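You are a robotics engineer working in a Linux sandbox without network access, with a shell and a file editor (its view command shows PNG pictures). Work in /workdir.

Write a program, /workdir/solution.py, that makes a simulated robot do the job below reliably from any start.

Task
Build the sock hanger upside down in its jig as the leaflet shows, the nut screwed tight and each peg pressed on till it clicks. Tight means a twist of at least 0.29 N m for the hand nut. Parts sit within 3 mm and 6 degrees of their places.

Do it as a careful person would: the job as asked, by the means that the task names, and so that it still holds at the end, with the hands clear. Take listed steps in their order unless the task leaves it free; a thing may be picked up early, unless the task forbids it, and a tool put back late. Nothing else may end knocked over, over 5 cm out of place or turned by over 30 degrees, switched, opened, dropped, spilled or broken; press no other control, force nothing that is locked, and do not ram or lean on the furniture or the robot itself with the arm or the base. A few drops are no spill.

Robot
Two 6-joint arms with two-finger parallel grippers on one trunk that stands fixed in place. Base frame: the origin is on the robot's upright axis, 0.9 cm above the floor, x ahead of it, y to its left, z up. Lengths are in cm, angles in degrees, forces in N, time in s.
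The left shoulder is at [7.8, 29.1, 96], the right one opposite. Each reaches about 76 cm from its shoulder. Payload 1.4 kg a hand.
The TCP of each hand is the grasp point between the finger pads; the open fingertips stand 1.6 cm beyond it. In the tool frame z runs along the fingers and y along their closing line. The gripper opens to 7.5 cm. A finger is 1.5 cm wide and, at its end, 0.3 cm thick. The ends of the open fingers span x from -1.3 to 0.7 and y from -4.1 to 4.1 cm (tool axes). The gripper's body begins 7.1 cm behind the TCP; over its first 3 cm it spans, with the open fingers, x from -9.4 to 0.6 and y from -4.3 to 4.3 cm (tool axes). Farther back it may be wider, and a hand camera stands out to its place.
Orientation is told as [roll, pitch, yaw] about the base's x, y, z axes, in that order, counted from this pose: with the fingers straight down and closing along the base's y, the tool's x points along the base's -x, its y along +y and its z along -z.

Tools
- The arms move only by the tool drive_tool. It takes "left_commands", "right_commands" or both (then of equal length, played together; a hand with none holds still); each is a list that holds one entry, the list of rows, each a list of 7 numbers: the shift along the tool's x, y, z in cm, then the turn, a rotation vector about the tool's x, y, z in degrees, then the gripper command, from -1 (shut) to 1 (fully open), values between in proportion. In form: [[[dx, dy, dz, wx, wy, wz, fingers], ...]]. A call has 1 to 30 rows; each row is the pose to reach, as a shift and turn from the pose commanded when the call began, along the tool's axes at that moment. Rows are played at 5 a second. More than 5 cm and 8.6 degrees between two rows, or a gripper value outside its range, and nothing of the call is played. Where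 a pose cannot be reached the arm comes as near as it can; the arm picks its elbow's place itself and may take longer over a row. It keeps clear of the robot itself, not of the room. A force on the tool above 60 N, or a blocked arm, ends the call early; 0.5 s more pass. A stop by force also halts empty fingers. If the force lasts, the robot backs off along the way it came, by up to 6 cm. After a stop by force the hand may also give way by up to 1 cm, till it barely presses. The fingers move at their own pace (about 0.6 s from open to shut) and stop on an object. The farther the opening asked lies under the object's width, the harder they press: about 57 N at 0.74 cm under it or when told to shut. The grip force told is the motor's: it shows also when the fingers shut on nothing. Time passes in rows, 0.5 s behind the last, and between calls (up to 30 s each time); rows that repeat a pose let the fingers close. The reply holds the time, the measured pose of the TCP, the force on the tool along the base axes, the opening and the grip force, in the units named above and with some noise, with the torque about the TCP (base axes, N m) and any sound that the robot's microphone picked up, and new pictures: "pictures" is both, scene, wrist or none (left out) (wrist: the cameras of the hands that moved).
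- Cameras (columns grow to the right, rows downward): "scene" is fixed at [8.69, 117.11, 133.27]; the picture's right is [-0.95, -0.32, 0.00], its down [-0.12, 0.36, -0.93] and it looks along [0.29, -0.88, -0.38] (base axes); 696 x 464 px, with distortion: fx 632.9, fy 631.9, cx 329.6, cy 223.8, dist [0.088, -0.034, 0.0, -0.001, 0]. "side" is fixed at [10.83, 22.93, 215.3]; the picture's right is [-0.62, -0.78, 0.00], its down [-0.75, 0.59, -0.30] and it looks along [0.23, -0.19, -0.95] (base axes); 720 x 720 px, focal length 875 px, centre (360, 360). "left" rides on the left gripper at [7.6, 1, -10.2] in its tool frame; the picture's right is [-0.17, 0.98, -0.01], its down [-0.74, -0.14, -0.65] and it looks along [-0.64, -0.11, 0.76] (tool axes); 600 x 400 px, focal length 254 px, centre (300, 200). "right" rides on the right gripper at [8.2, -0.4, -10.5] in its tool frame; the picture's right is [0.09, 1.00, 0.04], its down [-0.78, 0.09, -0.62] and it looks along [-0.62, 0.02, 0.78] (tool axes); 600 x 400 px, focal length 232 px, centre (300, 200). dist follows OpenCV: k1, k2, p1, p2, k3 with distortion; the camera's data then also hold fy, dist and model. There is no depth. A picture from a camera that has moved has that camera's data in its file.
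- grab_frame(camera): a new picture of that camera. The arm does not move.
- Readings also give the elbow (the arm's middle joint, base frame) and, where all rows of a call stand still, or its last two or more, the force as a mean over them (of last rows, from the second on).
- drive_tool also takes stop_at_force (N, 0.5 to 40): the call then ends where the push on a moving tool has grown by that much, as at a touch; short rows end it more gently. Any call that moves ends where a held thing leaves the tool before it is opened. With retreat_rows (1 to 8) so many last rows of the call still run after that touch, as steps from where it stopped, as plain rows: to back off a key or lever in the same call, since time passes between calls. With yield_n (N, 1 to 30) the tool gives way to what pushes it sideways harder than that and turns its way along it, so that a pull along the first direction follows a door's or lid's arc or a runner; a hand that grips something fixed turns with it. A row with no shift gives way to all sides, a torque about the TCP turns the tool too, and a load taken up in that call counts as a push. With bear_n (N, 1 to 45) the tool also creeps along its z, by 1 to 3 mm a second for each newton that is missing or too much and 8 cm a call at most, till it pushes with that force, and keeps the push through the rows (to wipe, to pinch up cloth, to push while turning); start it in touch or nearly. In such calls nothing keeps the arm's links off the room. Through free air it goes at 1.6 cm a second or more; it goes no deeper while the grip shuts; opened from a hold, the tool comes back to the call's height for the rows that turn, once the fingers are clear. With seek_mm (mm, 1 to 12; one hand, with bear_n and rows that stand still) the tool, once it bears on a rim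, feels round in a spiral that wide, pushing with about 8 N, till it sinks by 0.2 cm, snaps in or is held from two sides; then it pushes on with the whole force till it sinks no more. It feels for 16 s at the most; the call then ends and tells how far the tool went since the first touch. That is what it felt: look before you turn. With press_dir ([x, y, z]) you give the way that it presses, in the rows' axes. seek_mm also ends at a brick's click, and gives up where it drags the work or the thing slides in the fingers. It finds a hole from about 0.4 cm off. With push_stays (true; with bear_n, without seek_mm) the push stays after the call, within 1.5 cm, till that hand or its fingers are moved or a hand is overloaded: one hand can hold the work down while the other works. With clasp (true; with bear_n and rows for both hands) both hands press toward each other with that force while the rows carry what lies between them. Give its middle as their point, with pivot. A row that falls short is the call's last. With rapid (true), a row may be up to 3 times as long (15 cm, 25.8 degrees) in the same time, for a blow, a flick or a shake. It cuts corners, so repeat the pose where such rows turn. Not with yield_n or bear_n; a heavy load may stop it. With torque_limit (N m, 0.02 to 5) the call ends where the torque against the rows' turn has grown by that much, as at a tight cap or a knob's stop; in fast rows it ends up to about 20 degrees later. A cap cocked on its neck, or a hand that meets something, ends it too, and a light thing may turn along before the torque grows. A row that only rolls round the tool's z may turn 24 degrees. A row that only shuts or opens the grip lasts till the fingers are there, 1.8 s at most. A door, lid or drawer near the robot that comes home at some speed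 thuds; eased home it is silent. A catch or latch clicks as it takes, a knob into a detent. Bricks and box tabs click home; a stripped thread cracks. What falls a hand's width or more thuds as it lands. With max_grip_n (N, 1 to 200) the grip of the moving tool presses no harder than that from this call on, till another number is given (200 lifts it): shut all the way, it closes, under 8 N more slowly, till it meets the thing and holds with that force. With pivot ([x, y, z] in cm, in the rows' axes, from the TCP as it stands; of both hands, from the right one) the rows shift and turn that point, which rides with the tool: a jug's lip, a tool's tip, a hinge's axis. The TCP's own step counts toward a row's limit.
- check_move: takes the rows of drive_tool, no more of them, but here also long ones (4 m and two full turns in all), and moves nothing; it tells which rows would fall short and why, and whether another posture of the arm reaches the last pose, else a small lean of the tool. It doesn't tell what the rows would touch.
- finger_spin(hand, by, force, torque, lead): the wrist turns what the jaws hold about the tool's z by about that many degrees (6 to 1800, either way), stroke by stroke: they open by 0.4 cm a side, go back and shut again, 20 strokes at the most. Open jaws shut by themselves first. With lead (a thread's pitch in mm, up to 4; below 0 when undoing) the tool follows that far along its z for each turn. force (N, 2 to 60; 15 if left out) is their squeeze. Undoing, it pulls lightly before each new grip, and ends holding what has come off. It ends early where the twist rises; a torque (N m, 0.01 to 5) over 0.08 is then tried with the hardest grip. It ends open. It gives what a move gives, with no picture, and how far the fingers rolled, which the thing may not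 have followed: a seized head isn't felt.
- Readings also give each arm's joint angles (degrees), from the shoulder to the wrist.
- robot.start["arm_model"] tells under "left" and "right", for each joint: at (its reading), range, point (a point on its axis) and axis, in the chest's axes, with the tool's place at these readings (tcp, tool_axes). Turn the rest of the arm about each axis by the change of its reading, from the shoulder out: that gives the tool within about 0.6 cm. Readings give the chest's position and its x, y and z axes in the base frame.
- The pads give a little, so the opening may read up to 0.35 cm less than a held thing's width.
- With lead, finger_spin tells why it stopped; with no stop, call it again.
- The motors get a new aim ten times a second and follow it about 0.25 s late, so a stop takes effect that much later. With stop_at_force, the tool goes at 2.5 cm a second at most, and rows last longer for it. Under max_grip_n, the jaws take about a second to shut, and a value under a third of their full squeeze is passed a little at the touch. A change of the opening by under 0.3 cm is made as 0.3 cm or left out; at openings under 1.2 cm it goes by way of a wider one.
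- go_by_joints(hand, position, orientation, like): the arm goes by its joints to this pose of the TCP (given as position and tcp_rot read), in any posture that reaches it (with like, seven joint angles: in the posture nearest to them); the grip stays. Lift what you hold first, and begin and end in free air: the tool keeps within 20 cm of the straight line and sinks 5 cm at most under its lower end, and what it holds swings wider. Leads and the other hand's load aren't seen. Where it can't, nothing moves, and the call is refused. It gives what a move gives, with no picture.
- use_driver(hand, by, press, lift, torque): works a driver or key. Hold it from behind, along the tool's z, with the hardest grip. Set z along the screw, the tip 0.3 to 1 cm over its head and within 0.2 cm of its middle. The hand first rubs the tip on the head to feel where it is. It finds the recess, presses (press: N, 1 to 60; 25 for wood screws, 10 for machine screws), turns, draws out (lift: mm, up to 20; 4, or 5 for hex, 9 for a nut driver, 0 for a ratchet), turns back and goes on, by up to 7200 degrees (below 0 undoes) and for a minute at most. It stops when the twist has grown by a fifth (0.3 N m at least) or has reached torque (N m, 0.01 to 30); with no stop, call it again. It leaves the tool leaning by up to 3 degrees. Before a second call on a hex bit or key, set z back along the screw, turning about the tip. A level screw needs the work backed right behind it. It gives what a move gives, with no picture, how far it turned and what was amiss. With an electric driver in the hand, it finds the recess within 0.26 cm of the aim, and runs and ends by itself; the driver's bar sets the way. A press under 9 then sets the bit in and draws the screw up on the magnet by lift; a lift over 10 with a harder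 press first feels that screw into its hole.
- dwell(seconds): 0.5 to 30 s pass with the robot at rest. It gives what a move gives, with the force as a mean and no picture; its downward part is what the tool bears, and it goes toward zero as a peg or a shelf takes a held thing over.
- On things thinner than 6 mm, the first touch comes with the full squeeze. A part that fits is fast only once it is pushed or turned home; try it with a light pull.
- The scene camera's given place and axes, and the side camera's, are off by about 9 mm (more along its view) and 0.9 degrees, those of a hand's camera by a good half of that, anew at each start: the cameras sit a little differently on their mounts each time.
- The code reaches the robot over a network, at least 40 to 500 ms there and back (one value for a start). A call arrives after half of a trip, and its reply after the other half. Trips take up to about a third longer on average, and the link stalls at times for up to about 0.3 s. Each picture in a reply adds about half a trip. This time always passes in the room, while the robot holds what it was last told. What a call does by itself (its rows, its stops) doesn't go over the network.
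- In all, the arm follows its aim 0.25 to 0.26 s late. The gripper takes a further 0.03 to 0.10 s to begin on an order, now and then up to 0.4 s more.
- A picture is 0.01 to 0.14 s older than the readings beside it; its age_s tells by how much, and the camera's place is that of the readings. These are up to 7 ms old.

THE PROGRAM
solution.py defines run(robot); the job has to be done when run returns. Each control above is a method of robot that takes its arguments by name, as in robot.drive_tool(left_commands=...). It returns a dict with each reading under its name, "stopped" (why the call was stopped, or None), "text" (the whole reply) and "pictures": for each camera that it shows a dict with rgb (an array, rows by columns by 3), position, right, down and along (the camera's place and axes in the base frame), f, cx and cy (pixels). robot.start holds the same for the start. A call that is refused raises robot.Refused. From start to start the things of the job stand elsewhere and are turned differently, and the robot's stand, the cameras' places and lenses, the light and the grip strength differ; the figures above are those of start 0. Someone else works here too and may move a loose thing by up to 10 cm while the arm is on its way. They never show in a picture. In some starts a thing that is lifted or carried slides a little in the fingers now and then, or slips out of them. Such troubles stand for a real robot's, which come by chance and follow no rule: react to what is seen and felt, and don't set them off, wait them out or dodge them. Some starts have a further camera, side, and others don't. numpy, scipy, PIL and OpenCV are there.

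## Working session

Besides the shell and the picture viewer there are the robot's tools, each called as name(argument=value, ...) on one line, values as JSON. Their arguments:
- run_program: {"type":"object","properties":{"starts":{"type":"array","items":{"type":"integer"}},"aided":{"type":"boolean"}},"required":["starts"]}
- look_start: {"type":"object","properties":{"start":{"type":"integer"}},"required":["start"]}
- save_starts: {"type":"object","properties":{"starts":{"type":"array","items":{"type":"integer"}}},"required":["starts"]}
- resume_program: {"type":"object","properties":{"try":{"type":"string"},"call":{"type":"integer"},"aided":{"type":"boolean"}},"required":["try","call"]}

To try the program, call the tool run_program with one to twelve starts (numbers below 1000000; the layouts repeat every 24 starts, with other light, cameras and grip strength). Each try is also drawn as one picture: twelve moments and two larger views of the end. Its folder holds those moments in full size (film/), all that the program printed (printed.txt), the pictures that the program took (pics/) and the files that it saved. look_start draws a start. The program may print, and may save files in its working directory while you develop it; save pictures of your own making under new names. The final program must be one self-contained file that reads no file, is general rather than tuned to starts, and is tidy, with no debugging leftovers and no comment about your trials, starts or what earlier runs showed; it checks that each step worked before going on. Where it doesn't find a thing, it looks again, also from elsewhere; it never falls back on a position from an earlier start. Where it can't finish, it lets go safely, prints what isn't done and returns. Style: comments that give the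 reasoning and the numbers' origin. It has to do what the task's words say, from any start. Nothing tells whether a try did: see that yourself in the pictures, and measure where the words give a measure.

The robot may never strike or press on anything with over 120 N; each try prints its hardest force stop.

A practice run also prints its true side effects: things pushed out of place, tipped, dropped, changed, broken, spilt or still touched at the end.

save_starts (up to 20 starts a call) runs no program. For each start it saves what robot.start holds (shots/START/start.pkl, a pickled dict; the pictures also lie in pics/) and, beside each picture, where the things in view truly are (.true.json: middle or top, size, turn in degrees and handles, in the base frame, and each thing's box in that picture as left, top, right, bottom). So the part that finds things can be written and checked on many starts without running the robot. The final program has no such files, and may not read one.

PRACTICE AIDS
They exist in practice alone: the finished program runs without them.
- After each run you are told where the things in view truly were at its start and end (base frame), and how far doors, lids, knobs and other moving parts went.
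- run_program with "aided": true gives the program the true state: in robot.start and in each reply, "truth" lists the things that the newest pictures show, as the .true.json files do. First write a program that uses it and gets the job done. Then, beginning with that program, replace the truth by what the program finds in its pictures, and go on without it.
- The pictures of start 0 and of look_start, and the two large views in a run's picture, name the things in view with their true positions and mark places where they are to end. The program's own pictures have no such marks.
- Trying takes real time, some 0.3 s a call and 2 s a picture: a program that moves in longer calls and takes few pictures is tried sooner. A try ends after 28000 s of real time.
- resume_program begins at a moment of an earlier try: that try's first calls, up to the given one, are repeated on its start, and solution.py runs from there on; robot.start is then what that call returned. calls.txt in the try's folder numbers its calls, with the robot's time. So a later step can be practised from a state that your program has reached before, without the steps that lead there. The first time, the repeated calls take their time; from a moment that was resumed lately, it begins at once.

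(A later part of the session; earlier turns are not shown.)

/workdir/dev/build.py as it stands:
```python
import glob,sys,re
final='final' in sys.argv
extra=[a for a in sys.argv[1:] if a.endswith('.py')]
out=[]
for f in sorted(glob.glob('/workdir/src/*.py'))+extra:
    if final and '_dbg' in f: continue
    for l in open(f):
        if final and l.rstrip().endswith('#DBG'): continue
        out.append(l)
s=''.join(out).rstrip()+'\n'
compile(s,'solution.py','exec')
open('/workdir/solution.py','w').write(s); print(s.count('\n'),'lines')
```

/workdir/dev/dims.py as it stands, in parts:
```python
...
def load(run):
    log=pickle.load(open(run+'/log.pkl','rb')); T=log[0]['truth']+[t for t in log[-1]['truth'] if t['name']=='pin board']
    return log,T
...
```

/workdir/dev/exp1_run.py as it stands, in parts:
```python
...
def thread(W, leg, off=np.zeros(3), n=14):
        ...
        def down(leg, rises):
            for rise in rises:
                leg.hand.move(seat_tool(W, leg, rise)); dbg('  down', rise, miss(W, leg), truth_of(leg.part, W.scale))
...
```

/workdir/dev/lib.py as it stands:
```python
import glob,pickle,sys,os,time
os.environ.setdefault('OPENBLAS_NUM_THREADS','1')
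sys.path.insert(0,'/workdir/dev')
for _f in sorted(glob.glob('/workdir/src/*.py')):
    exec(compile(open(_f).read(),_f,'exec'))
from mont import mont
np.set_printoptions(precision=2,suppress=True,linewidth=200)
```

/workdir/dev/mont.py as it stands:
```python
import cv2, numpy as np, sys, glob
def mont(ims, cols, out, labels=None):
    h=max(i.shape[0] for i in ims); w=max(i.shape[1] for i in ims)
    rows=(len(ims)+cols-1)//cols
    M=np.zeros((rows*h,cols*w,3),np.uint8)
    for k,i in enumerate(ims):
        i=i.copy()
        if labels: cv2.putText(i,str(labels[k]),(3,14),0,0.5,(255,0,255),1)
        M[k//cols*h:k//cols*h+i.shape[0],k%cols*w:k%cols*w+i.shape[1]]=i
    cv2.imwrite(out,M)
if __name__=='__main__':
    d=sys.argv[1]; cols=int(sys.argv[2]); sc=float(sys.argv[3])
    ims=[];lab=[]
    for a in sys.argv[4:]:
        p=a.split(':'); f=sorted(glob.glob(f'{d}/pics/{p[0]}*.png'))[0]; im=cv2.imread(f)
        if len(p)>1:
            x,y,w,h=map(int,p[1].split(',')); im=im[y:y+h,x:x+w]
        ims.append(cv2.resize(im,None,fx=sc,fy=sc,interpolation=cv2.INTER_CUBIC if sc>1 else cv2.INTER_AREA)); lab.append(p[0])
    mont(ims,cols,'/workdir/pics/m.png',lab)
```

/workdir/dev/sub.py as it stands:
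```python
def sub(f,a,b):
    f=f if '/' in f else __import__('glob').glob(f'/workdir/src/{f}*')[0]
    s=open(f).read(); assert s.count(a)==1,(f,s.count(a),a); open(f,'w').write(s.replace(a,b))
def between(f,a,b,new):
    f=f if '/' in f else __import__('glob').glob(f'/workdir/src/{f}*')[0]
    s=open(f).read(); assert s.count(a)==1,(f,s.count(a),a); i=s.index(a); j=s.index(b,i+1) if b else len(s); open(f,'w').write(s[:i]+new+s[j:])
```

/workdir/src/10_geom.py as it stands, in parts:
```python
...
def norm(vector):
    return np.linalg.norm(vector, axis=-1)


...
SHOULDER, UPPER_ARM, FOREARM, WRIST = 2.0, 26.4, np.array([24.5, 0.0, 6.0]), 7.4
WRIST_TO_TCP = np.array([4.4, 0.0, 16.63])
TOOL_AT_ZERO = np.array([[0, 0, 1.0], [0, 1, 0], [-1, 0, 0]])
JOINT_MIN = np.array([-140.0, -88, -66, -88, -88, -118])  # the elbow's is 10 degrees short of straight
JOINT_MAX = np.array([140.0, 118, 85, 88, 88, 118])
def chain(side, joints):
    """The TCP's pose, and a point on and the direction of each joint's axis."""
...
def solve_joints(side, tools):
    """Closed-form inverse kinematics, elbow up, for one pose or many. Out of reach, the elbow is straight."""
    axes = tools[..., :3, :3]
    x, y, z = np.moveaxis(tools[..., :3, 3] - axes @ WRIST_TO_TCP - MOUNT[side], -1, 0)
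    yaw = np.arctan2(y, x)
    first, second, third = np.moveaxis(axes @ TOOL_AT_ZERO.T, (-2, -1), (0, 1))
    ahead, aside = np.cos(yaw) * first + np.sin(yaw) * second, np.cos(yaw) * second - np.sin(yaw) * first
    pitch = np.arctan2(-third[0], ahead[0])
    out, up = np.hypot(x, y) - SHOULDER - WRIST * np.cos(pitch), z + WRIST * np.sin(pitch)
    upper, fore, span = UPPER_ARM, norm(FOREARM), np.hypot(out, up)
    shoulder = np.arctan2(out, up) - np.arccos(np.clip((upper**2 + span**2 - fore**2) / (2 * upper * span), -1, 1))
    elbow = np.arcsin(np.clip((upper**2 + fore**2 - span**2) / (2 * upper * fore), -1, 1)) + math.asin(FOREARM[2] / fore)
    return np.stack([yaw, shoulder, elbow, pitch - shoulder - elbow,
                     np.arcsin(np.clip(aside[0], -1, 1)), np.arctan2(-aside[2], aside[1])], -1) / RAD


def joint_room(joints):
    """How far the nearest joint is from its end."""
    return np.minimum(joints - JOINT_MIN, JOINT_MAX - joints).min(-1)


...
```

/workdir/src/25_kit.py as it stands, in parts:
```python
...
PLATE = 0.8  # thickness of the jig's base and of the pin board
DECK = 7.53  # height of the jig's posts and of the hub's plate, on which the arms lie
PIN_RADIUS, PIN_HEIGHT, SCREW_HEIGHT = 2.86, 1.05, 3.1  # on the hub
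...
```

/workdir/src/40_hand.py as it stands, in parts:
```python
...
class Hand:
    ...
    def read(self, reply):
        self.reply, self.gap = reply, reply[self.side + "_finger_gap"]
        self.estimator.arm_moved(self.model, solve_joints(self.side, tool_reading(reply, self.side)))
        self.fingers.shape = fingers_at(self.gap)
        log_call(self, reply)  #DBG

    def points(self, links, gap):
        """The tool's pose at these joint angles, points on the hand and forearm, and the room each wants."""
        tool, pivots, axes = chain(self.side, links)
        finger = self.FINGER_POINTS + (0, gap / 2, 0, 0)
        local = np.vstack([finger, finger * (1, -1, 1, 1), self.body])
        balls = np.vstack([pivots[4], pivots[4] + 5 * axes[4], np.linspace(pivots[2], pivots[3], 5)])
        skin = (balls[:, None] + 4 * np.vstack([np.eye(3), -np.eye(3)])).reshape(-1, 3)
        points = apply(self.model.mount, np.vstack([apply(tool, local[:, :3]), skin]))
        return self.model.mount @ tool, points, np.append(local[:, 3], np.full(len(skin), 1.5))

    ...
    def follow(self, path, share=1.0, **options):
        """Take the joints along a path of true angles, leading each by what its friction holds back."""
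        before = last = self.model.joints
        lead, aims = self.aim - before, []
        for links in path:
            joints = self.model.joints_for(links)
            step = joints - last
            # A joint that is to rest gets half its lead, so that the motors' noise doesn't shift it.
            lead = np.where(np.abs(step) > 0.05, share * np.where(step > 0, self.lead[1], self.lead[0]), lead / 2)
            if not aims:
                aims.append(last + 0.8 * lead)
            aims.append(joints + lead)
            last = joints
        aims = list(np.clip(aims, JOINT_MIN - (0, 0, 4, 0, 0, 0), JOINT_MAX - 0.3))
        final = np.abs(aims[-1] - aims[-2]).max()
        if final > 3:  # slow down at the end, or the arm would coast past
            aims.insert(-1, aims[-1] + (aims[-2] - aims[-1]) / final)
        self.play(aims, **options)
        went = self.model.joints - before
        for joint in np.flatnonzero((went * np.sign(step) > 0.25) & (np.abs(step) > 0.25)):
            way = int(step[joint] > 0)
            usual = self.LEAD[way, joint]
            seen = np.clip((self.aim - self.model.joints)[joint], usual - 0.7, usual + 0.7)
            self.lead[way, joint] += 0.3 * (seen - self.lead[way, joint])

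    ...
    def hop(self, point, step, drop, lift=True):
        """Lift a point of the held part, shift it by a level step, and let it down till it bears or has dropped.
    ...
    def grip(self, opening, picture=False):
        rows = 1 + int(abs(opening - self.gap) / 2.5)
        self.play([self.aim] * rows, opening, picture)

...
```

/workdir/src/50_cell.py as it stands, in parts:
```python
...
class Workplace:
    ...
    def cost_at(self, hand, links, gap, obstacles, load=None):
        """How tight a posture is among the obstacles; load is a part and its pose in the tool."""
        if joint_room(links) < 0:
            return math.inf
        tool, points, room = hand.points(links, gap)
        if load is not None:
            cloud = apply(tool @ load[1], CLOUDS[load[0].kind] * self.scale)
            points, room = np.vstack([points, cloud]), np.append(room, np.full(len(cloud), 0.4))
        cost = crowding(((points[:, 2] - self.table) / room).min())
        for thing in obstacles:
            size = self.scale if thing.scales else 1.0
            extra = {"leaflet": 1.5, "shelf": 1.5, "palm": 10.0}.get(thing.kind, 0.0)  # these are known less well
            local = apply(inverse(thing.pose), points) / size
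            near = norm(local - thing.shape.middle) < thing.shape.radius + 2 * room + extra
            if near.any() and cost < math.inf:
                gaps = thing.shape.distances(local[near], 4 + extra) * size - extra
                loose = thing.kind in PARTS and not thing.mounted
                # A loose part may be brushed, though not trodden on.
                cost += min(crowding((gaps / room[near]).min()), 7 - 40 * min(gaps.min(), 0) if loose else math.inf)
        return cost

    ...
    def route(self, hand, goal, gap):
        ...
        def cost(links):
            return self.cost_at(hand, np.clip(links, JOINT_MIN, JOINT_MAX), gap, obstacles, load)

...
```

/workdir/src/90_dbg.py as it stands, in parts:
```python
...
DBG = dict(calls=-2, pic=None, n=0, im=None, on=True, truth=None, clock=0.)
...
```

```bash
cd /workdir && grep "hop want" runs/014_start3/dbg.txt | sed -n '1,5p;14,30p' | cut -c1-140; grep "hop want" runs/014_start5/dbg.txt | cut -c1-140; grep -n "hover \[-0.01  0.05  0.37" -B12 runs/014_start5/dbg.txt | cut -c1-220; python - <<'EOF'
import pickle,numpy as np
AT=pickle.load(open('dev/alltruth.pkl','rb')); R=[]
for n,T in AT.items():
    A=[t for t in T if t['name']=='hanger arm']; H=[t for t in T if t['name']=='hanger hub']
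    if not H: continue
    s=A[0]['size'][0]/14.4; z=min(a['foot_top_z'][0] for a in A)
    g=lambda nm:next((np.array(t['size'])/s for t in T if t['name']==nm),np.full(3,np.nan))
    R.append([s,*(np.array(H[0]['foot_top_z'])-z)/s,*g('hanger hub'),*g('clamp disc'),*g('hand nut'),*g('hanger arm')])
R=np.array(R); np.set_printoptions(precision=3,suppress=True,linewidth=200); print(np.nanmean(R,0)); print(np.nanstd(R,0)); print(np.polyfit(R[:,0],R[:,2],1))
EOF
```

```text
     hop want [ 0.    0.05  0.   -0.84 -0.02  0.  ] got [-0.08  0.46  0.07 -1.27 -0.14  0.03]
     hop want [ 0.   -0.1   0.    0.92  0.69  0.  ] got [-0.02  0.62 -0.15  0.78  0.6   0.08]
     hop want [ 0.    0.11  0.   -0.61 -1.22  0.  ] got [ 0.07  0.61  0.01 -0.22 -0.83  0.04]
     hop want [ 0.   -0.01  0.   -0.29 -0.16  0.  ] got [ 0.1   0.8  -0.17 -0.31 -0.    0.11]
     hop want [0.   0.01 0.   0.45 0.16 0.  ] got [0.   0.57 0.04 0.37 0.09 0.01]
     hop want [ 0.    0.25  0.   -0.73 -0.52  0.  ] got [ 0.09  0.87  0.   -0.96 -0.72 -0.13]
     hop want [ 0.   -0.21  0.    0.48  0.65  0.  ] got [ 0.01  0.06 -0.04  0.34  0.74 -0.02]
     hop want [ 0.    0.44  0.   -1.16 -1.14  0.  ] got [-0.04  0.43 -0.03 -1.6  -1.13  0.04]
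     hop want [ 0.   -0.55  0.    1.6   1.01  0.  ] got [ 0.13 -0.4   0.05  1.39  0.98  0.01]
     hop want [ 0.    0.43  0.   -1.1  -1.14  0.  ] got [-0.    0.41  0.05 -1.63 -1.   -0.13]
     hop want [ 0.   -0.54  0.    1.59  1.    0.  ] got [-0.04 -0.38 -0.13  0.89  1.22  0.04]
     hop want [ 0.   -0.11  0.    0.77 -0.63  0.  ] got [ 0.05  0.04 -0.03  0.43 -0.66 -0.03]
     hop want [ 0.   -0.08  0.    0.26  0.07  0.  ] got [ 0.06  0.09  0.03  0.04 -0.02 -0.01]
     hop want [ 0.    0.11  0.   -0.26 -0.36  0.  ] got [ 0.03  0.14 -0.09 -0.33 -0.35  0.09]
     hop want [ 0.   -0.15  0.    0.52  0.13  0.  ] got [-0.02 -0.13  0.11  0.22 -0.05 -0.05]
     hop want [ 0.   -0.06  0.    0.09  0.27  0.  ] got [ 0.    0.01 -0.    0.04  0.28  0.03]
     hop want [ 0.    0.08  0.   -0.14 -0.34  0.  ] got [ 0.13  0.11 -0.02 -0.3  -0.26 -0.02]
     hop want [ 0.   -0.09  0.    0.34  0.01  0.  ] got [-0.03  0.04 -0.11  0.35  0.01 -0.02]
     hop want [ 0.    0.08  0.   -0.22 -0.19  0.  ] got [ 0.01  0.11  0.04 -0.42 -0.2   0.08]
     hop want [ 0.    0.14  0.   -0.74 -0.59  0.  ] got [-0.1   0.81 -0.12 -1.09 -0.96  0.41]
     hop want [ 0.   -0.13  0.    0.58  0.55  0.  ] got [-0.09  0.17  0.13  0.59  0.73 -0.05]
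     hop want [ 0.    0.26  0.   -0.79 -1.42  0.  ] got [ 0.12  0.17 -0.08  0.05 -0.35  0.09]
     hop want [ 0.   -0.14  0.   -0.01  0.85  0.  ] got [-0.07  0.19  0.06  0.08  1.16 -0.05]
     hop want [ 0.    0.13  0.    0.02 -0.87  0.  ] got [-0.    0.61  0.27 -0.31 -0.42 -0.03]
     hop want [ 0.   -0.06  0.   -0.19  0.37  0.  ] got [-0.02  0.31 -0.17  0.11  0.34 -0.02]
     hop want [ 0.   -0.01  0.   -0.11 -0.04  0.  ] got [-0.1   0.88 -3.24  1.34  0.08 -0.21]
     hop want [0.   0.06 0.   0.53 0.22 0.  ] got [-0.06  0.52 -0.96  0.8   0.52  0.05]
     hop want [ 0.   -0.    0.    0.38 -0.11  0.  ] got [ 0.   -0.72  1.67 -0.83  0.07  0.  ]
     hop want [ 0.   -0.04  0.    0.16 -0.27  0.  ] got [ 0.    0.54  0.03 -0.11 -0.23  0.  ]
132-   . t67.8 l grip<pick<bring [21.55 19.75 75.5 ] lag [-0.2 -1.5 -0.8  1.2  0.3  0.8] F [1.5, -0.3, -0.2] gap 1.53  
133-   . t68.7 l grip<pick<bring [21.55 19.75 75.5 ] lag [-0.2 -1.5 -0.8  1.2  0.3  0.8] F [0.5, -0.2, -0.6] gap 1.53  
134-   . t70.2 l move<pick [21.62 19.57 78.98] lag [ 0.2 -1.3 -1.2  1.8  0.1  0.2] F [2.5, 0.7, -6.3] gap 1.51  
135-      v23 arm teal sup 1.00 out 285 shown 0.73 sur 0.6 [ 0.04 -0.07  0.05  0.17 -0.4  -0.46 -0.  ]
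136-  lifted gap 1.51 TRUE-est [0.07 0.08 0.07] tilt 1/1 yaw -90.0/-90 foot [77.2, 79.5]
137-   . t74.7 l travel<thread [ 34.15 -12.31  83.63] lag [-0.2  2.3 -1.2  1.2 -0.3  0.3] F [-3.2, 7.1, 1.7] gap 1.51  
138-      v24 arm teal sup 0.85 out 285 shown 0.73 sur 0.9 [ 0.02  0.    0.02  0.01 -0.35  0.22  0.  ]
139-      v24 hub white sup 0.93 out 376 shown 0.52 sur 3.4 [-0.   -0.1   0.09 -0.19  0.03 -0.64 -0.  ]
140-      v24 jig wood sup 0.89 out 438 shown 0.30 sur 4.3 [-0.08 -0.02 -0.03 -0.16  0.23  0.4   0.  ]
141-   . t76.1 l move<thread [ 34.18 -12.24  83.92] lag [ 0.3 -2.8  0.8 -1.1 -1.1  0.9] F [5.3, -12.0, -2.6] gap 1.51  
142-      v25 arm teal sup 0.87 out 283 shown 0.72 sur 0.5 [-0.01 -0.02  0.   -0.31  0.1  -0.   -0.  ]
143-      v25 hub white sup 0.94 out 368 shown 0.52 sur 2.5 [ 0.07 -0.04  0.19 -0.25 -0.1  -0.38  0.  ]
144:  hover [-0.01  0.05  0.37] TRUE-est [-0.1   0.01  0.02] tilt 1/1 yaw -137.0/-136 foot [81.9, 84.2]
[ 0.999  1.194 10.701  9.2    9.2    9.48   5.464  5.464  0.857  2.685  2.685  2.592 14.4    1.538  2.098]
[0.031 0.048 0.053 0.028 0.028 0.038 0.031 0.031 0.032 0.029 0.029 0.029 0.    0.022 0.031]
[-0.269 10.969]
```

```bash
cd /workdir
python - <<'EOF'
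exec(open('/workdir/dev/sub.py').read())
sub('10',"JOINT_MIN = np.array([-140.0, -88, -66, -88, -88, -118])  # the elbow's is 10 degrees short of straight","JOINT_MIN = np.array([-140.0, -88, -64, -88, -88, -118])  # the elbow's is 12 degrees short of straight")
sub('10',"Out of reach, the elbow is straight.","Out of reach, it falls short.")
sub('10',"norm(FOREARM), np.hypot(out, up)","norm(FOREARM), np.minimum(np.hypot(out, up), MAX_SPAN)")
sub('10',"WRIST_TO_TCP = ","MAX_SPAN = 51.2  # from the shoulder to the wrist's first joint\nWRIST_TO_TCP = ")
sub('10','''    """How far the nearest joint is from its end."""
    return np.minimum(joints - JOINT_MIN, JOINT_MAX - joints).min(-1)''','''    """How far the nearest joint is from its end; a nearly straight elbow, which steers badly, counts less."""
    return np.minimum((joints - JOINT_MIN - (0, 0, 8, 0, 0, 0)) * (1, 1, 0.5, 1, 1, 1), JOINT_MAX - joints).min(-1)''')
sub('25','DECK = 7.53','DECK = 7.6')
sub('40','np.clip(aims, JOINT_MIN - (0, 0, 4, 0, 0, 0), JOINT_MAX - 0.3)','np.clip(aims, JOINT_MIN, JOINT_MAX)')
sub('40','''        went = self.model.joints - before
''','''        went = self.model.joints - before
        log_lead(self, went, step)  #DBG
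''')
sub('50','''        if joint_room(links) < 0:
            return math.inf
        tool, points''','''        tool, points''')
sub('50','self.cost_at(hand, np.clip(links, JOINT_MIN, JOINT_MAX), gap','self.cost_at(hand, links, gap')
open('src/90_dbg.py','a').write('''

def log_lead(hand, went, step):
    if DBG['on']: print(hand.side, *np.concatenate([hand.model.joints, hand.aim - hand.model.joints, went, step]).round(2), file=open('lead.txt', 'a'))
''')
EOF
cat > dev/exp3.py <<'EOF'


def run(robot):
    W = Workplace(robot); log = []
    def keep(h):
        r = dict(h.reply); r['pictures'] = {h.side: dict(r['pictures'][h.side])}; p = r['pictures'][h.side]; p['rgb'] = cv2.imencode('.png', p['rgb'])[1]; log.append((h.side, r))
    for h in W.hands:
        keep(h); h.grip(2.0, True); keep(h)
        h.follow([np.array([h.park[0], -20, 26, 85, 0, 0])], opening=7.5, picture=True); keep(h)
    for h, sg in zip(W.hands, (1, -1)):
        for yaw, far in ((55, 1), (5, 1), (-45, 1), (-50, 0), (0, 0)):
            h.follow([np.array([sg * yaw, *((15, -22, 77) if far else (-20, 26, 85)), 0, 0])], picture=True); keep(h)
        h.follow([h.park])
    pickle.dump(log, open('log.pkl', 'wb'))
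EOF
python dev/build.py dev/exp3.py; python - <<'EOF'
exec(open('/workdir/dev/lib.py').read())
for q in ([0,-20,26,85,0,0],[0,15,-22,77,0,0],[0,-15,15,80,0,0],[0,40,-62,0,0,0]): print(chain('left',np.array(q,float))[0][:3,3], norm(np.diff(chain('left',np.array(q,float))[1][[1,3]],axis=0)))
EOF
df -h . | tail -1
```

```text
1321 lines
[ 19.14  30.   100.26] [32.42]
[ 42.5   30.   106.36] [45.95]
[ 25.51  30.   103.07] [36.12]
[ 69.37  30.   135.89] [51.23]
/dev/vda        252G  2.1G   80G   3% /
```

run_program(starts=[24,1,26,4,29,6,31,9,10,37,15,17], aided=true)

```text
start 24: the program ran to its end; ended at 38 s after 16 calls; force stops 0; side effects: none; picture: runs/015_start24/film.png
truly, at the start (base frame, cm): hanger arm middle [39.3, 27.4, 74.2], turned -47.0 degrees; hanger arm middle [51.4, 42.1, 74.2], turned -179.0 degrees; hanger arm middle [33.2, 12.1, 74.2], turned -73.0 degrees; hanger arm middle [55.2, 35.7, 74.2], turned 12.0 degrees; clamp disc middle [51.4, 25.2, 73.5], turned 0.0 degrees; swivel peg middle [40.6, -18.8, 73.9], turned 146.0 degrees; swivel peg middle [57.9, -9.8, 73.9], turned -135.0 degrees; swivel peg middle [40.0, -7.2, 74.7], turned -171.0 degrees; swivel peg middle [60.0, 6.3, 74.8], turned 89.0 degrees; swivel peg middle [59.2, 12.0, 74.8], turned -152.0 degrees; swivel peg middle [48.1, -3.0, 74.8], turned 61.0 degrees; swivel peg middle [50.0, -38.0, 73.9], turned -145.0 degrees; swivel peg middle [65.9, -28.0, 73.9], turned -114.0 degrees; hand nut middle [36.3, -21.0, 74.4], turned -131.0 degrees; swivel peg middle [39.2, -11.7, 73.9], turned -96.0 degrees; hanger hub middle [51.3, 6.6, 79.1], turned -82.0 degrees
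truly, at the end (base frame, cm): hanger arm middle [39.3, 27.4, 74.2], turned -47.0 degrees; hanger arm middle [51.4, 42.1, 74.2], turned -179.0 degrees; hanger arm middle [33.2, 12.1, 74.2], turned -73.0 degrees; hanger arm middle [55.2, 35.7, 74.2], turned 12.0 degrees; clamp disc middle [51.4, 25.2, 73.5], turned 0.0 degrees; swivel peg middle [40.6, -18.8, 73.9], turned 146.0 degrees; swivel peg middle [57.9, -9.8, 73.9], turned -135.0 degrees; swivel peg middle [40.0, -7.2, 74.7], turned -171.0 degrees; swivel peg middle [60.0, 6.3, 74.8], turned 89.0 degrees; swivel peg middle [59.2, 12.0, 74.8], turned -152.0 degrees; swivel peg middle [48.1, -3.0, 74.8], turned 61.0 degrees; swivel peg middle [50.0, -38.0, 73.9], turned -145.0 degrees; swivel peg middle [65.9, -28.0, 73.9], turned -114.0 degrees; hand nut middle [36.3, -21.0, 74.4], turned -131.0 degrees; swivel peg middle [39.2, -11.7, 73.9], turned -96.0 degrees

start 1: the program ran to its end; ended at 37 s after 16 calls; force stops 0; side effects: none; picture: runs/015_start1/film.png
truly, at the start (base frame, cm): hanger arm middle [47.1, 7.4, 75.4], turned -170.0 degrees; hanger arm middle [66.1, 11.6, 75.4], turned 134.0 degrees; hanger arm middle [38.2, 17.1, 75.4], turned -74.0 degrees; hanger arm middle [64.8, 21.1, 75.4], turned 15.0 degrees; clamp disc middle [46.2, 17.2, 74.8], turned 146.0 degrees; swivel peg middle [52.9, -38.6, 76.0], turned -130.0 degrees; swivel peg middle [34.7, -40.1, 75.1], turned 57.0 degrees; swivel peg middle [63.2, -39.0, 75.1], turned 106.0 degrees; swivel peg middle [51.0, -54.4, 75.1], turned 52.0 degrees; swivel peg middle [52.5, -18.6, 76.1], turned -133.0 degrees; swivel peg middle [43.5, -49.8, 75.1], turned 167.0 degrees; swivel peg middle [42.4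, -32.3, 76.0], turned 163.0 degrees; swivel peg middle [34.4, -51.4, 75.1], turned 88.0 degrees; hand nut middle [34.2, -25.4, 75.7], turned -96.0 degrees; swivel peg middle [60.1, -29.7, 75.1], turned -86.0 degrees; pin board middle [47.8, -35.7, 75.2], turned -85.0 degrees
truly, at the end (base frame, cm): hanger arm middle [47.1, 7.4, 75.4], turned -170.0 degrees; hanger arm middle [66.1, 11.6, 75.4], turned 134.0 degrees; hanger arm middle [38.2, 17.1, 75.4], turned -74.0 degrees; hanger arm middle [64.8, 21.1, 75.4], turned 15.0 degrees; clamp disc middle [46.2, 17.2, 74.8], turned 146.0 degrees; swivel peg middle [52.9, -38.6, 76.0], turned -130.0 degrees; swivel peg middle [34.7, -40.1, 75.1], turned 57.0 degrees; swivel peg middle [63.2, -39.0, 75.1], turned 106.0 degrees; swivel peg middle [51.0, -54.4, 75.1], turned 52.0 degrees; swivel peg middle [52.5, -18.6, 76.1], turned -133.0 degrees; swivel peg middle [43.5, -49.8, 75.1], turned 167.0 degrees; swivel peg middle [42.4, -32.3, 76.0], turned 163.0 degrees; swivel peg middle [34.4, -51.4, 75.1], turned 88.0 degrees; hand nut middle [34.2, -25.4, 75.7], turned -96.0 degrees; swivel peg middle [60.1, -29.7, 75.1], turned -86.0 degrees; pin board middle [47.8, -35.7, 75.2], turned -85.0 degrees

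start 26: the program ran to its end; ended at 38 s after 16 calls; force stops 0; side effects: none; picture: runs/015_start26/film.png
truly, at the start (base frame, cm): hanger arm middle [56.2, 8.6, 75.4], turned -97.0 degrees; hanger arm middle [23.4, 19.0, 75.4], turned -70.0 degrees; hanger arm middle [42.6, 24.7, 75.4], turned -167.0 degrees; hanger arm middle [36.9, 19.2, 75.4], turned -163.0 degrees; clamp disc middle [30.3, 26.6, 74.8], turned -9.0 degrees; swivel peg middle [39.8, -6.6, 76.1], turned -179.0 degrees; swivel peg middle [41.3, 13.0, 76.1], turned 177.0 degrees; swivel peg middle [29.1, -1.5, 76.1], turned -69.0 degrees; swivel peg middle [54.6, -25.4, 75.1], turned -11.0 degrees; swivel peg middle [38.3, -38.6, 75.1], turned 133.0 degrees; swivel peg middle [58.1, -33.8, 75.1], turned 7.0 degrees; swivel peg middle [46.4, -6.8, 76.1], turned -40.0 degrees; swivel peg middle [55.7, -11.5, 75.1], turned 15.0 degrees; hand nut middle [57.0, -2.4, 75.7], turned -128.0 degrees; swivel peg middle [23.7, 5.1, 75.1], turned -114.0 degrees; hanger hub middle [40.7, 3.3, 80.2], turned -85.0 degrees
truly, at the end (base frame, cm): hanger arm middle [56.2, 8.6, 75.4], turned -97.0 degrees; hanger arm middle [23.4, 19.0, 75.4], turned -70.0 degrees; hanger arm middle [42.6, 24.7, 75.4], turned -167.0 degrees; hanger arm middle [36.9, 19.2, 75.4], turned -163.0 degrees; clamp disc middle [30.3, 26.6, 74.8], turned -9.0 degrees; swivel peg middle [39.8, -6.6, 76.1], turned -179.0 degrees; swivel peg middle [41.3, 13.0, 76.1], turned 177.0 degrees; swivel peg middle [29.1, -1.5, 76.1], turned -69.0 degrees; swivel peg middle [54.6, -25.4, 75.1], turned -11.0 degrees; swivel peg middle [38.3, -38.6, 75.1], turned 133.0 degrees; swivel peg middle [58.1, -33.8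, 75.1], turned 7.0 degrees; swivel peg middle [46.4, -6.8, 76.1], turned -40.0 degrees; swivel peg middle [55.7, -11.5, 75.1], turned 15.0 degrees; hand nut middle [57.0, -2.4, 75.7], turned -128.0 degrees; swivel peg middle [23.7, 5.1, 75.1], turned -114.0 degrees; pin board middle [39.2, -24.0, 75.2], turned -85.0 degrees

start 4: the program ran to its end; ended at 40 s after 16 calls; force stops 0; side effects: none; picture: runs/015_start4/film.png
truly, at the start (base frame, cm): hanger arm middle [25.7, 30.4, 74.4], turned -103.0 degrees; hanger arm middle [42.5, 24.8, 74.4], turned -11.0 degrees; hanger arm middle [38.4, 35.5, 74.4], turned 171.0 degrees; hanger arm middle [38.4, 16.6, 74.4], turned 161.0 degrees; clamp disc middle [62.1, 25.4, 73.8], turned -113.0 degrees; swivel peg middle [35.0, -17.8, 74.1], turned -108.0 degrees; swivel peg middle [30.2, -37.2, 74.1], turned -120.0 degrees; swivel peg middle [49.2, -3.7, 75.0], turned -72.0 degrees; swivel peg middle [22.0, -1.2, 74.1], turned 80.0 degrees; swivel peg middle [49.1, -16.9, 74.9], turned 96.0 degrees; swivel peg middle [33.6, -38.6, 74.1], turned 112.0 degrees; swivel peg middle [42.2, -23.3, 74.9], turned 171.0 degrees; swivel peg middle [34.5, -23.5, 74.1], turned -83.0 degrees; hand nut middle [30.8, -1.0, 75.6], turned 59.0 degrees; swivel peg middle [49.4, 17.3, 74.1], turned -168.0 degrees; hanger hub middle [40.0, 0.8, 79.2], turned -93.0 degrees
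truly, at the end (base frame, cm): hanger arm middle [25.7, 30.4, 74.4], turned -103.0 degrees; hanger arm middle [42.5, 24.8, 74.4], turned -11.0 degrees; hanger arm middle [38.4, 35.5, 74.4], turned 171.0 degrees; hanger arm middle [38.4, 16.6, 74.4], turned 161.0 degrees; clamp disc middle [62.1, 25.4, 73.8], turned -113.0 degrees; swivel peg middle [35.0, -17.8, 74.1], turned -108.0 degrees; swivel peg middle [30.2, -37.2, 74.1], turned -120.0 degrees; swivel peg middle [49.2, -3.7, 75.0], turned -72.0 degrees; swivel peg middle [22.0, -1.2, 74.1], turned 80.0 degrees; swivel peg middle [49.1, -16.9, 74.9], turned 96.0 degrees; swivel peg middle [33.6, -38.6, 74.1], turned 112.0 degrees; swivel peg middle [42.2, -23.3, 74.9], turned 171.0 degrees; swivel peg middle [34.5, -23.5, 74.1], turned -83.0 degrees; hand nut middle [30.8, -1.0, 75.6], turned 59.0 degrees; swivel peg middle [49.4, 17.3, 74.1], turned -168.0 degrees

start 29: the program ran to its end; ended at 41 s after 16 calls; force stops 0; side effects: none; picture: runs/015_start29/film.png
truly, at the start (base frame, cm): hanger arm middle [21.6, 17.2, 74.8], turned -89.0 degrees; hanger arm middle [32.6, 8.6, 74.8], turned 7.0 degrees; hanger arm middle [39.1, 17.3, 74.8], turned -62.0 degrees; hanger arm middle [32.3, 27.8, 74.8], turned -90.0 degrees; clamp disc middle [55.8, -14.6, 74.1], turned -15.0 degrees; swivel peg middle [28.1, -41.0, 75.1], turned 178.0 degrees; swivel peg middle [56.8, -20.9, 74.5], turned 29.0 degrees; swivel peg middle [42.1, -36.6, 75.4], turned -56.0 degrees; swivel peg middle [53.3, -33.4, 74.5], turned -70.0 degrees; swivel peg middle [25.8, -14.6, 75.4], turned 179.0 degrees; swivel peg middle [26.5, -8.9, 75.5], turned -97.0 degrees; swivel peg middle [31.7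, -50.3, 74.5], turned -101.0 degrees; swivel peg middle [47.3, -33.6, 74.9], turned 12.0 degrees; hand nut middle [26.3, -0.3, 76.0], turned 60.0 degrees; swivel peg middle [42.8, -40.8, 75.4], turned -24.0 degrees; hanger hub middle [38.9, -7.7, 79.9], turned -91.0 degrees
truly, at the end (base frame, cm): hanger arm middle [21.6, 17.2, 74.8], turned -89.0 degrees; hanger arm middle [32.6, 8.6, 74.8], turned 7.0 degrees; hanger arm middle [39.1, 17.3, 74.8], turned -62.0 degrees; hanger arm middle [32.3, 27.8, 74.8], turned -90.0 degrees; clamp disc middle [55.8, -14.6, 74.1], turned -15.0 degrees; swivel peg middle [28.1, -41.0, 75.1], turned 178.0 degrees; swivel peg middle [56.8, -20.9, 74.5], turned 29.0 degrees; swivel peg middle [42.1, -36.6, 75.4], turned -56.0 degrees; swivel peg middle [53.3, -33.4, 74.5], turned -70.0 degrees; swivel peg middle [25.8, -14.6, 75.4], turned 179.0 degrees; swivel peg middle [26.5, -8.9, 75.5], turned -97.0 degrees; swivel peg middle [31.7, -50.3, 74.5], turned -101.0 degrees; swivel peg middle [47.3, -33.6, 74.9], turned 12.0 degrees; hand nut middle [26.3, -0.3, 76.0], turned 60.0 degrees; swivel peg middle [42.8, -40.8, 75.4], turned -24.0 degrees; pin board middle [37.5, -36.0, 74.5], turned -91.0 degrees

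start 6: the program ran to its end; ended at 38 s after 16 calls; force stops 0; side effects: none; picture: runs/015_start6/film.png
truly, at the start (base frame, cm): hanger arm middle [37.3, 17.2, 75.4], turned -97.0 degrees; hanger arm middle [47.2, 28.8, 75.4], turned -115.0 degrees; hanger arm middle [52.1, 17.9, 75.4], turned 179.0 degrees; hanger arm middle [61.0, 35.2, 75.4], turned -2.0 degrees; clamp disc middle [69.5, 13.8, 74.8], turned -146.0 degrees; swivel peg middle [64.6, -14.7, 75.1], turned 49.0 degrees; swivel peg middle [46.3, -19.3, 75.9], turned -97.0 degrees; swivel peg middle [59.9, -21.1, 75.1], turned 71.0 degrees; swivel peg middle [32.1, -11.8, 75.1], turned -157.0 degrees; swivel peg middle [51.4, -40.5, 75.1], turned -51.0 degrees; swivel peg middle [35.5, -12.4, 75.1], turned -121.0 degrees; swivel peg middle [41.9, -3.5, 76.0], turned 49.0 degrees; swivel peg middle [55.4, -39.2, 75.1], turned -42.0 degrees; hand nut middle [41.6, 3.7, 76.6], turned 50.0 degrees; swivel peg middle [69.0, -7.8, 75.1], turned -52.0 degrees; pin board middle [43.1, -25.9, 75.2], turned -79.0 degrees
truly, at the end (base frame, cm): hanger arm middle [37.3, 17.2, 75.4], turned -97.0 degrees; hanger arm middle [47.2, 28.8, 75.4], turned -115.0 degrees; hanger arm middle [52.1, 17.9, 75.4], turned 179.0 degrees; hanger arm middle [61.0, 35.2, 75.4], turned -2.0 degrees; clamp disc middle [69.5, 13.8, 74.8], turned -146.0 degrees; swivel peg middle [64.6, -14.7, 75.1], turned 49.0 degrees; swivel peg middle [46.3, -19.3, 75.9], turned -97.0 degrees; swivel peg middle [59.9, -21.1, 75.1], turned 71.0 degrees; swivel peg middle [32.1, -11.8, 75.1], turned -157.0 degrees; swivel peg middle [51.4, -40.5, 75.1], turned -51.0 degrees; swivel peg middle [35.5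, -12.4, 75.1], turned -121.0 degrees; swivel peg middle [41.9, -3.5, 76.0], turned 49.0 degrees; swivel peg middle [55.4, -39.2, 75.1], turned -42.0 degrees; hand nut middle [41.6, 3.7, 76.6], turned 50.0 degrees; swivel peg middle [69.0, -7.8, 75.1], turned -52.0 degrees; pin board middle [43.1, -25.9, 75.2], turned -79.0 degrees

start 31: the program ran to its end; ended at 40 s after 16 calls; force stops 0; side effects: none; picture: runs/015_start31/film.png
truly, at the start (base frame, cm): hanger arm middle [41.2, 17.8, 75.8], turned 7.0 degrees; hanger arm middle [56.3, 32.5, 75.8], turned -56.0 degrees; hanger arm middle [49.1, 36.4, 75.8], turned -81.0 degrees; hanger arm middle [41.6, 35.2, 75.8], turned 65.0 degrees; clamp disc middle [73.5, 11.3, 75.2], turned 11.0 degrees; swivel peg middle [59.3, -31.5, 75.5], turned 28.0 degrees; swivel peg middle [37.7, -13.2, 75.5], turned 173.0 degrees; swivel peg middle [33.1, -28.5, 75.5], turned 137.0 degrees; swivel peg middle [50.2, -10.0, 76.5], turned -88.0 degrees; swivel peg middle [71.7, -4.1, 75.5], turned 16.0 degrees; swivel peg middle [54.5, -16.6, 75.5], turned 69.0 degrees; swivel peg middle [55.4, -11.1, 76.5], turned -153.0 degrees; swivel peg middle [54.1, -38.8, 75.5], turned 125.0 degrees; hand nut middle [67.6, -15.7, 76.1], turned 68.0 degrees; swivel peg middle [33.3, -17.4, 75.5], turned 171.0 degrees; pin board middle [45.8, -26.7, 75.6], turned -93.0 degrees
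truly, at the end (base frame, cm): hanger arm middle [41.2, 17.8, 75.8], turned 7.0 degrees; hanger arm middle [56.3, 32.5, 75.8], turned -56.0 degrees; hanger arm middle [49.1, 36.4, 75.8], turned -81.0 degrees; hanger arm middle [41.6, 35.2, 75.8], turned 65.0 degrees; clamp disc middle [73.5, 11.3, 75.2], turned 11.0 degrees; swivel peg middle [59.3, -31.5, 75.5], turned 28.0 degrees; swivel peg middle [37.7, -13.2, 75.5], turned 173.0 degrees; swivel peg middle [33.1, -28.5, 75.5], turned 137.0 degrees; swivel peg middle [50.2, -10.0, 76.5], turned -88.0 degrees; swivel peg middle [71.7, -4.1, 75.5], turned 16.0 degrees; swivel peg middle [54.5, -16.6, 75.5], turned 69.0 degrees; swivel peg middle [55.4, -11.1, 76.5], turned -153.0 degrees; swivel peg middle [54.1, -38.8, 75.5], turned 125.0 degrees; hand nut middle [67.6, -15.7, 76.1], turned 68.0 degrees; swivel peg middle [33.3, -17.4, 75.5], turned 171.0 degrees

start 9: the program ran to its end; ended at 39 s after 16 calls; force stops 0; side effects: none; picture: runs/015_start9/film.png
truly, at the start (base frame, cm): hanger arm middle [32.9, 45.0, 74.5], turned -73.0 degrees; hanger arm middle [29.9, 28.4, 74.5], turned -96.0 degrees; hanger arm middle [43.0, 38.5, 74.5], turned -73.0 degrees; hanger arm middle [49.2, 32.7, 74.5], turned -74.0 degrees; clamp disc middle [62.0, 47.6, 73.9], turned 17.0 degrees; swivel peg middle [64.9, -23.0, 74.2], turned 147.0 degrees; swivel peg middle [63.0, 17.4, 74.2], turned 114.0 degrees; swivel peg middle [65.4, -5.3, 74.2], turned -64.0 degrees; swivel peg middle [30.8, 12.7, 74.2], turned -103.0 degrees; swivel peg middle [45.0, -16.0, 75.0], turned -78.0 degrees; swivel peg middle [34.7, 0.3, 74.2], turned 8.0 degrees; swivel peg middle [49.1, -31.0,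 74.2], turned 88.0 degrees; swivel peg middle [63.7, -12.6, 74.2], turned 86.0 degrees; hand nut middle [50.5, 4.2, 75.6], turned -116.0 degrees; swivel peg middle [49.0, -10.8, 75.0], turned -126.0 degrees; hanger hub middle [48.9, 11.8, 79.2], turned -79.0 degrees
truly, at the end (base frame, cm): hanger arm middle [32.9, 45.0, 74.5], turned -73.0 degrees; hanger arm middle [29.9, 28.4, 74.5], turned -96.0 degrees; hanger arm middle [43.0, 38.5, 74.5], turned -73.0 degrees; hanger arm middle [49.2, 32.7, 74.5], turned -74.0 degrees; clamp disc middle [62.0, 47.6, 73.9], turned 17.0 degrees; swivel peg middle [64.9, -23.0, 74.2], turned 147.0 degrees; swivel peg middle [63.0, 17.4, 74.2], turned 114.0 degrees; swivel peg middle [65.4, -5.3, 74.2], turned -64.0 degrees; swivel peg middle [30.8, 12.7, 74.2], turned -103.0 degrees; swivel peg middle [45.0, -16.0, 75.0], turned -78.0 degrees; swivel peg middle [34.7, 0.3, 74.2], turned 8.0 degrees; swivel peg middle [49.1, -31.0, 74.2], turned 88.0 degrees; swivel peg middle [63.7, -12.6, 74.2], turned 86.0 degrees; hand nut middle [50.5, 4.2, 75.6], turned -116.0 degrees; swivel peg middle [49.0, -10.8, 75.0], turned -126.0 degrees

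start 10: the program ran to its end; ended at 41 s after 16 calls; force stops 0; side effects: none; picture: runs/015_start10/film.png
truly, at the start (base frame, cm): hanger arm middle [44.3, 32.3, 75.6], turned 70.0 degrees; hanger arm middle [51.9, 39.2, 75.6], turned -46.0 degrees; hanger arm middle [33.4, 34.8, 75.6], turned 90.0 degrees; hanger arm middle [41.8, 21.1, 75.6], turned 173.0 degrees; clamp disc middle [65.4, 28.6, 75.0], turned -70.0 degrees; swivel peg middle [59.9, 5.2, 76.2], turned -99.0 degrees; swivel peg middle [64.4, -30.4, 75.3], turned -77.0 degrees; swivel peg middle [42.4, -13.2, 75.3], turned -144.0 degrees; swivel peg middle [38.7, -10.8, 75.3], turned -18.0 degrees; swivel peg middle [53.8, -17.9, 76.1], turned 177.0 degrees; swivel peg middle [60.6, -15.0, 75.8], turned 5.0 degrees; swivel peg middle [44.4, 1.7, 76.2], turned -45.0 degrees; swivel peg middle [59.0, -9.6, 75.3], turned 83.0 degrees; hand nut middle [46.9, -34.8, 75.8], turned -169.0 degrees; swivel peg middle [45.6, -22.0, 76.1], turned 106.0 degrees; hanger hub middle [51.5, 5.6, 80.3], turned -88.0 degrees
truly, at the end (base frame, cm): hanger arm middle [44.3, 32.3, 75.6], turned 70.0 degrees; hanger arm middle [51.9, 39.2, 75.6], turned -46.0 degrees; hanger arm middle [33.4, 34.8, 75.6], turned 90.0 degrees; hanger arm middle [41.8, 21.1, 75.6], turned 173.0 degrees; clamp disc middle [65.4, 28.6, 75.0], turned -70.0 degrees; swivel peg middle [59.9, 5.2, 76.2], turned -99.0 degrees; swivel peg middle [64.4, -30.4, 75.3], turned -77.0 degrees; swivel peg middle [42.4, -13.2, 75.3], turned -144.0 degrees; swivel peg middle [38.7, -10.8, 75.3], turned -18.0 degrees; swivel peg middle [53.8, -17.9, 76.1], turned 177.0 degrees; swivel peg middle [60.6, -15.0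, 75.8], turned 5.0 degrees; swivel peg middle [44.4, 1.7, 76.2], turned -45.0 degrees; swivel peg middle [59.0, -9.6, 75.3], turned 83.0 degrees; hand nut middle [46.9, -34.8, 75.8], turned -169.0 degrees; swivel peg middle [45.6, -22.0, 76.1], turned 106.0 degrees

start 37: the program ran to its end; ended at 45 s after 16 calls; force stops 0; side effects: none; picture: runs/015_start37/film.png
truly, at the start (base frame, cm): hanger arm middle [41.4, 24.6, 75.5], turned -57.0 degrees; hanger arm middle [22.7, 19.9, 75.5], turned -42.0 degrees; hanger arm middle [31.1, 24.3, 75.5], turned -61.0 degrees; hanger arm middle [50.4, 34.0, 75.5], turned 91.0 degrees; clamp disc middle [58.4, 19.7, 74.9], turned -55.0 degrees; swivel peg middle [30.1, 0.0, 75.7], turned -143.0 degrees; swivel peg middle [76.3, -21.4, 75.2], turned 170.0 degrees; swivel peg middle [42.9, -19.1, 75.2], turned 146.0 degrees; swivel peg middle [39.6, -5.7, 76.2], turned 167.0 degrees; swivel peg middle [44.9, -27.2, 75.2], turned 54.0 degrees; swivel peg middle [59.5, -6.5, 76.2], turned -67.0 degrees; swivel peg middle [48.8, -35.2, 75.2], turned 132.0 degrees; swivel peg middle [39.1, -18.2, 75.2], turned -114.0 degrees; hand nut middle [62.9, -35.8, 75.8], turned -84.0 degrees; swivel peg middle [65.8, 0.3, 75.2], turned 33.0 degrees; hanger hub middle [47.0, 1.1, 80.6], turned -59.0 degrees
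truly, at the end (base frame, cm): hanger arm middle [41.4, 24.6, 75.5], turned -57.0 degrees; hanger arm middle [22.7, 19.9, 75.5], turned -42.0 degrees; hanger arm middle [31.1, 24.3, 75.5], turned -61.0 degrees; hanger arm middle [50.4, 34.0, 75.5], turned 91.0 degrees; clamp disc middle [58.4, 19.7, 74.9], turned -55.0 degrees; swivel peg middle [30.1, 0.0, 75.7], turned -143.0 degrees; swivel peg middle [76.3, -21.4, 75.2], turned 170.0 degrees; swivel peg middle [42.9, -19.1, 75.2], turned 146.0 degrees; swivel peg middle [39.6, -5.7, 76.2], turned 167.0 degrees; swivel peg middle [44.9, -27.2, 75.2], turned 54.0 degrees; swivel peg middle [59.5, -6.5, 76.2], turned -67.0 degrees; swivel peg middle [48.8, -35.2, 75.2], turned 132.0 degrees; swivel peg middle [39.1, -18.2, 75.2], turned -114.0 degrees; hand nut middle [62.9, -35.8, 75.8], turned -84.0 degrees; swivel peg middle [65.8, 0.3, 75.2], turned 33.0 degrees

start 15: the program ran to its end; ended at 40 s after 16 calls; force stops 0; side effects: none; picture: runs/015_start15/film.png
truly, at the start (base frame, cm): hanger arm middle [54.1, -7.7, 75.2], turned -135.0 degrees; hanger arm middle [53.9, -16.8, 75.2], turned 54.0 degrees; hanger arm middle [63.8, -22.5, 75.2], turned 89.0 degrees; hanger arm middle [71.2, -3.8, 75.2], turned 132.0 degrees; clamp disc middle [62.3, -44.7, 74.6], turned 83.0 degrees; swivel peg middle [32.1, -47.0, 74.9], turned -96.0 degrees; swivel peg middle [57.4, -50.1, 74.9], turned 110.0 degrees; swivel peg middle [40.9, -53.0, 74.9], turned 57.0 degrees; swivel peg middle [10.3, -55.7, 74.9], turned -140.0 degrees; swivel peg middle [30.0, -40.9, 75.4], turned -132.0 degrees; swivel peg middle [40.6, -61.2, 74.9], turned -78.0 degrees; swivel peg middle [26.1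, -33.6, 74.9], turned 106.0 degrees; swivel peg middle [40.3, -21.7, 75.3], turned 138.0 degrees; hand nut middle [9.7, -62.5, 75.4], turned 135.0 degrees; swivel peg middle [9.4, -50.4, 74.9], turned 60.0 degrees; pin board middle [22.4, -55.3, 74.9], turned -114.0 degrees
truly, at the end (base frame, cm): hanger arm middle [54.1, -7.7, 75.2], turned -135.0 degrees; hanger arm middle [53.9, -16.8, 75.2], turned 54.0 degrees; hanger arm middle [63.8, -22.5, 75.2], turned 89.0 degrees; hanger arm middle [71.2, -3.8, 75.2], turned 132.0 degrees; clamp disc middle [62.3, -44.7, 74.6], turned 83.0 degrees; swivel peg middle [32.1, -47.0, 74.9], turned -96.0 degrees; swivel peg middle [57.4, -50.1, 74.9], turned 110.0 degrees; swivel peg middle [40.9, -53.0, 74.9], turned 57.0 degrees; swivel peg middle [10.3, -55.7, 74.9], turned -140.0 degrees; swivel peg middle [30.0, -40.9, 75.4], turned -132.0 degrees; swivel peg middle [40.6, -61.2, 74.9], turned -78.0 degrees; swivel peg middle [26.1, -33.6, 74.9], turned 106.0 degrees; swivel peg middle [40.3, -21.7, 75.3], turned 138.0 degrees; hand nut middle [9.7, -62.5, 75.4], turned 135.0 degrees; swivel peg middle [9.4, -50.4, 74.9], turned 60.0 degrees; pin board middle [22.4, -55.3, 74.9], turned -114.0 degrees

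start 17: the program ran to its end; ended at 40 s after 16 calls; force stops 0; side effects: none; picture: runs/015_start17/film.png
truly, at the start (base frame, cm): hanger arm middle [29.6, 26.5, 74.2], turned -96.0 degrees; hanger arm middle [32.1, 14.1, 74.2], turned 168.0 degrees; hanger arm middle [40.0, 34.4, 74.2], turned -99.0 degrees; hanger arm middle [51.9, 32.8, 74.2], turned -19.0 degrees; clamp disc middle [45.4, 19.3, 73.6], turned -41.0 degrees; swivel peg middle [61.5, -22.8, 73.9], turned -131.0 degrees; swivel peg middle [29.6, -22.8, 74.4], turned -77.0 degrees; swivel peg middle [36.1, -40.1, 73.9], turned -40.0 degrees; swivel peg middle [53.3, -22.9, 73.9], turned -2.0 degrees; swivel peg middle [31.3, -8.6, 74.9], turned -113.0 degrees; swivel peg middle [27.3, -32.1, 73.9], turned -119.0 degrees; swivel peg middle [47.0, -33.4, 74.8], turned 78.0 degrees; swivel peg middle [61.7, 1.9, 73.9], turned 61.0 degrees; hand nut middle [61.1, -11.5, 74.4], turned 37.0 degrees; swivel peg middle [42.3, -21.9, 74.8], turned 117.0 degrees; hanger hub middle [43.1, -3.1, 79.2], turned -90.0 degrees
truly, at the end (base frame, cm): hanger arm middle [29.6, 26.5, 74.2], turned -96.0 degrees; hanger arm middle [32.1, 14.1, 74.2], turned 168.0 degrees; hanger arm middle [40.0, 34.4, 74.2], turned -99.0 degrees; hanger arm middle [51.9, 32.8, 74.2], turned -19.0 degrees; clamp disc middle [45.4, 19.3, 73.6], turned -41.0 degrees; swivel peg middle [61.5, -22.8, 73.9], turned -131.0 degrees; swivel peg middle [29.6, -22.8, 74.4], turned -77.0 degrees; swivel peg middle [36.1, -40.1, 73.9], turned -40.0 degrees; swivel peg middle [53.3, -22.9, 73.9], turned -2.0 degrees; swivel peg middle [31.3, -8.6, 74.9], turned -113.0 degrees; swivel peg middle [27.3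, -32.1, 73.9], turned -119.0 degrees; swivel peg middle [47.0, -33.4, 74.8], turned 78.0 degrees; swivel peg middle [61.7, 1.9, 73.9], turned 61.0 degrees; hand nut middle [61.1, -11.5, 74.4], turned 37.0 degrees; swivel peg middle [42.3, -21.9, 74.8], turned 117.0 degrees; pin board middle [39.3, -27.8, 74.0], turned -89.0 degrees
```

```bash
cd /workdir; python - <<'EOF'
exec(open('/workdir/dev/lib.py').read())
L=pickle.load(open('runs/015_start37/log.pkl','rb'))
ims=[cv2.resize(cv2.imdecode(r['pictures'][s]['rgb'],1)[...,::-1],None,fx=.6,fy=.6,interpolation=cv2.INTER_AREA) for s,r in [L[2]]+L[6:11]+[L[5]]+L[11:]]
mont(ims,4,'pics/m.png')
EOF
```

```text
(no output)
```

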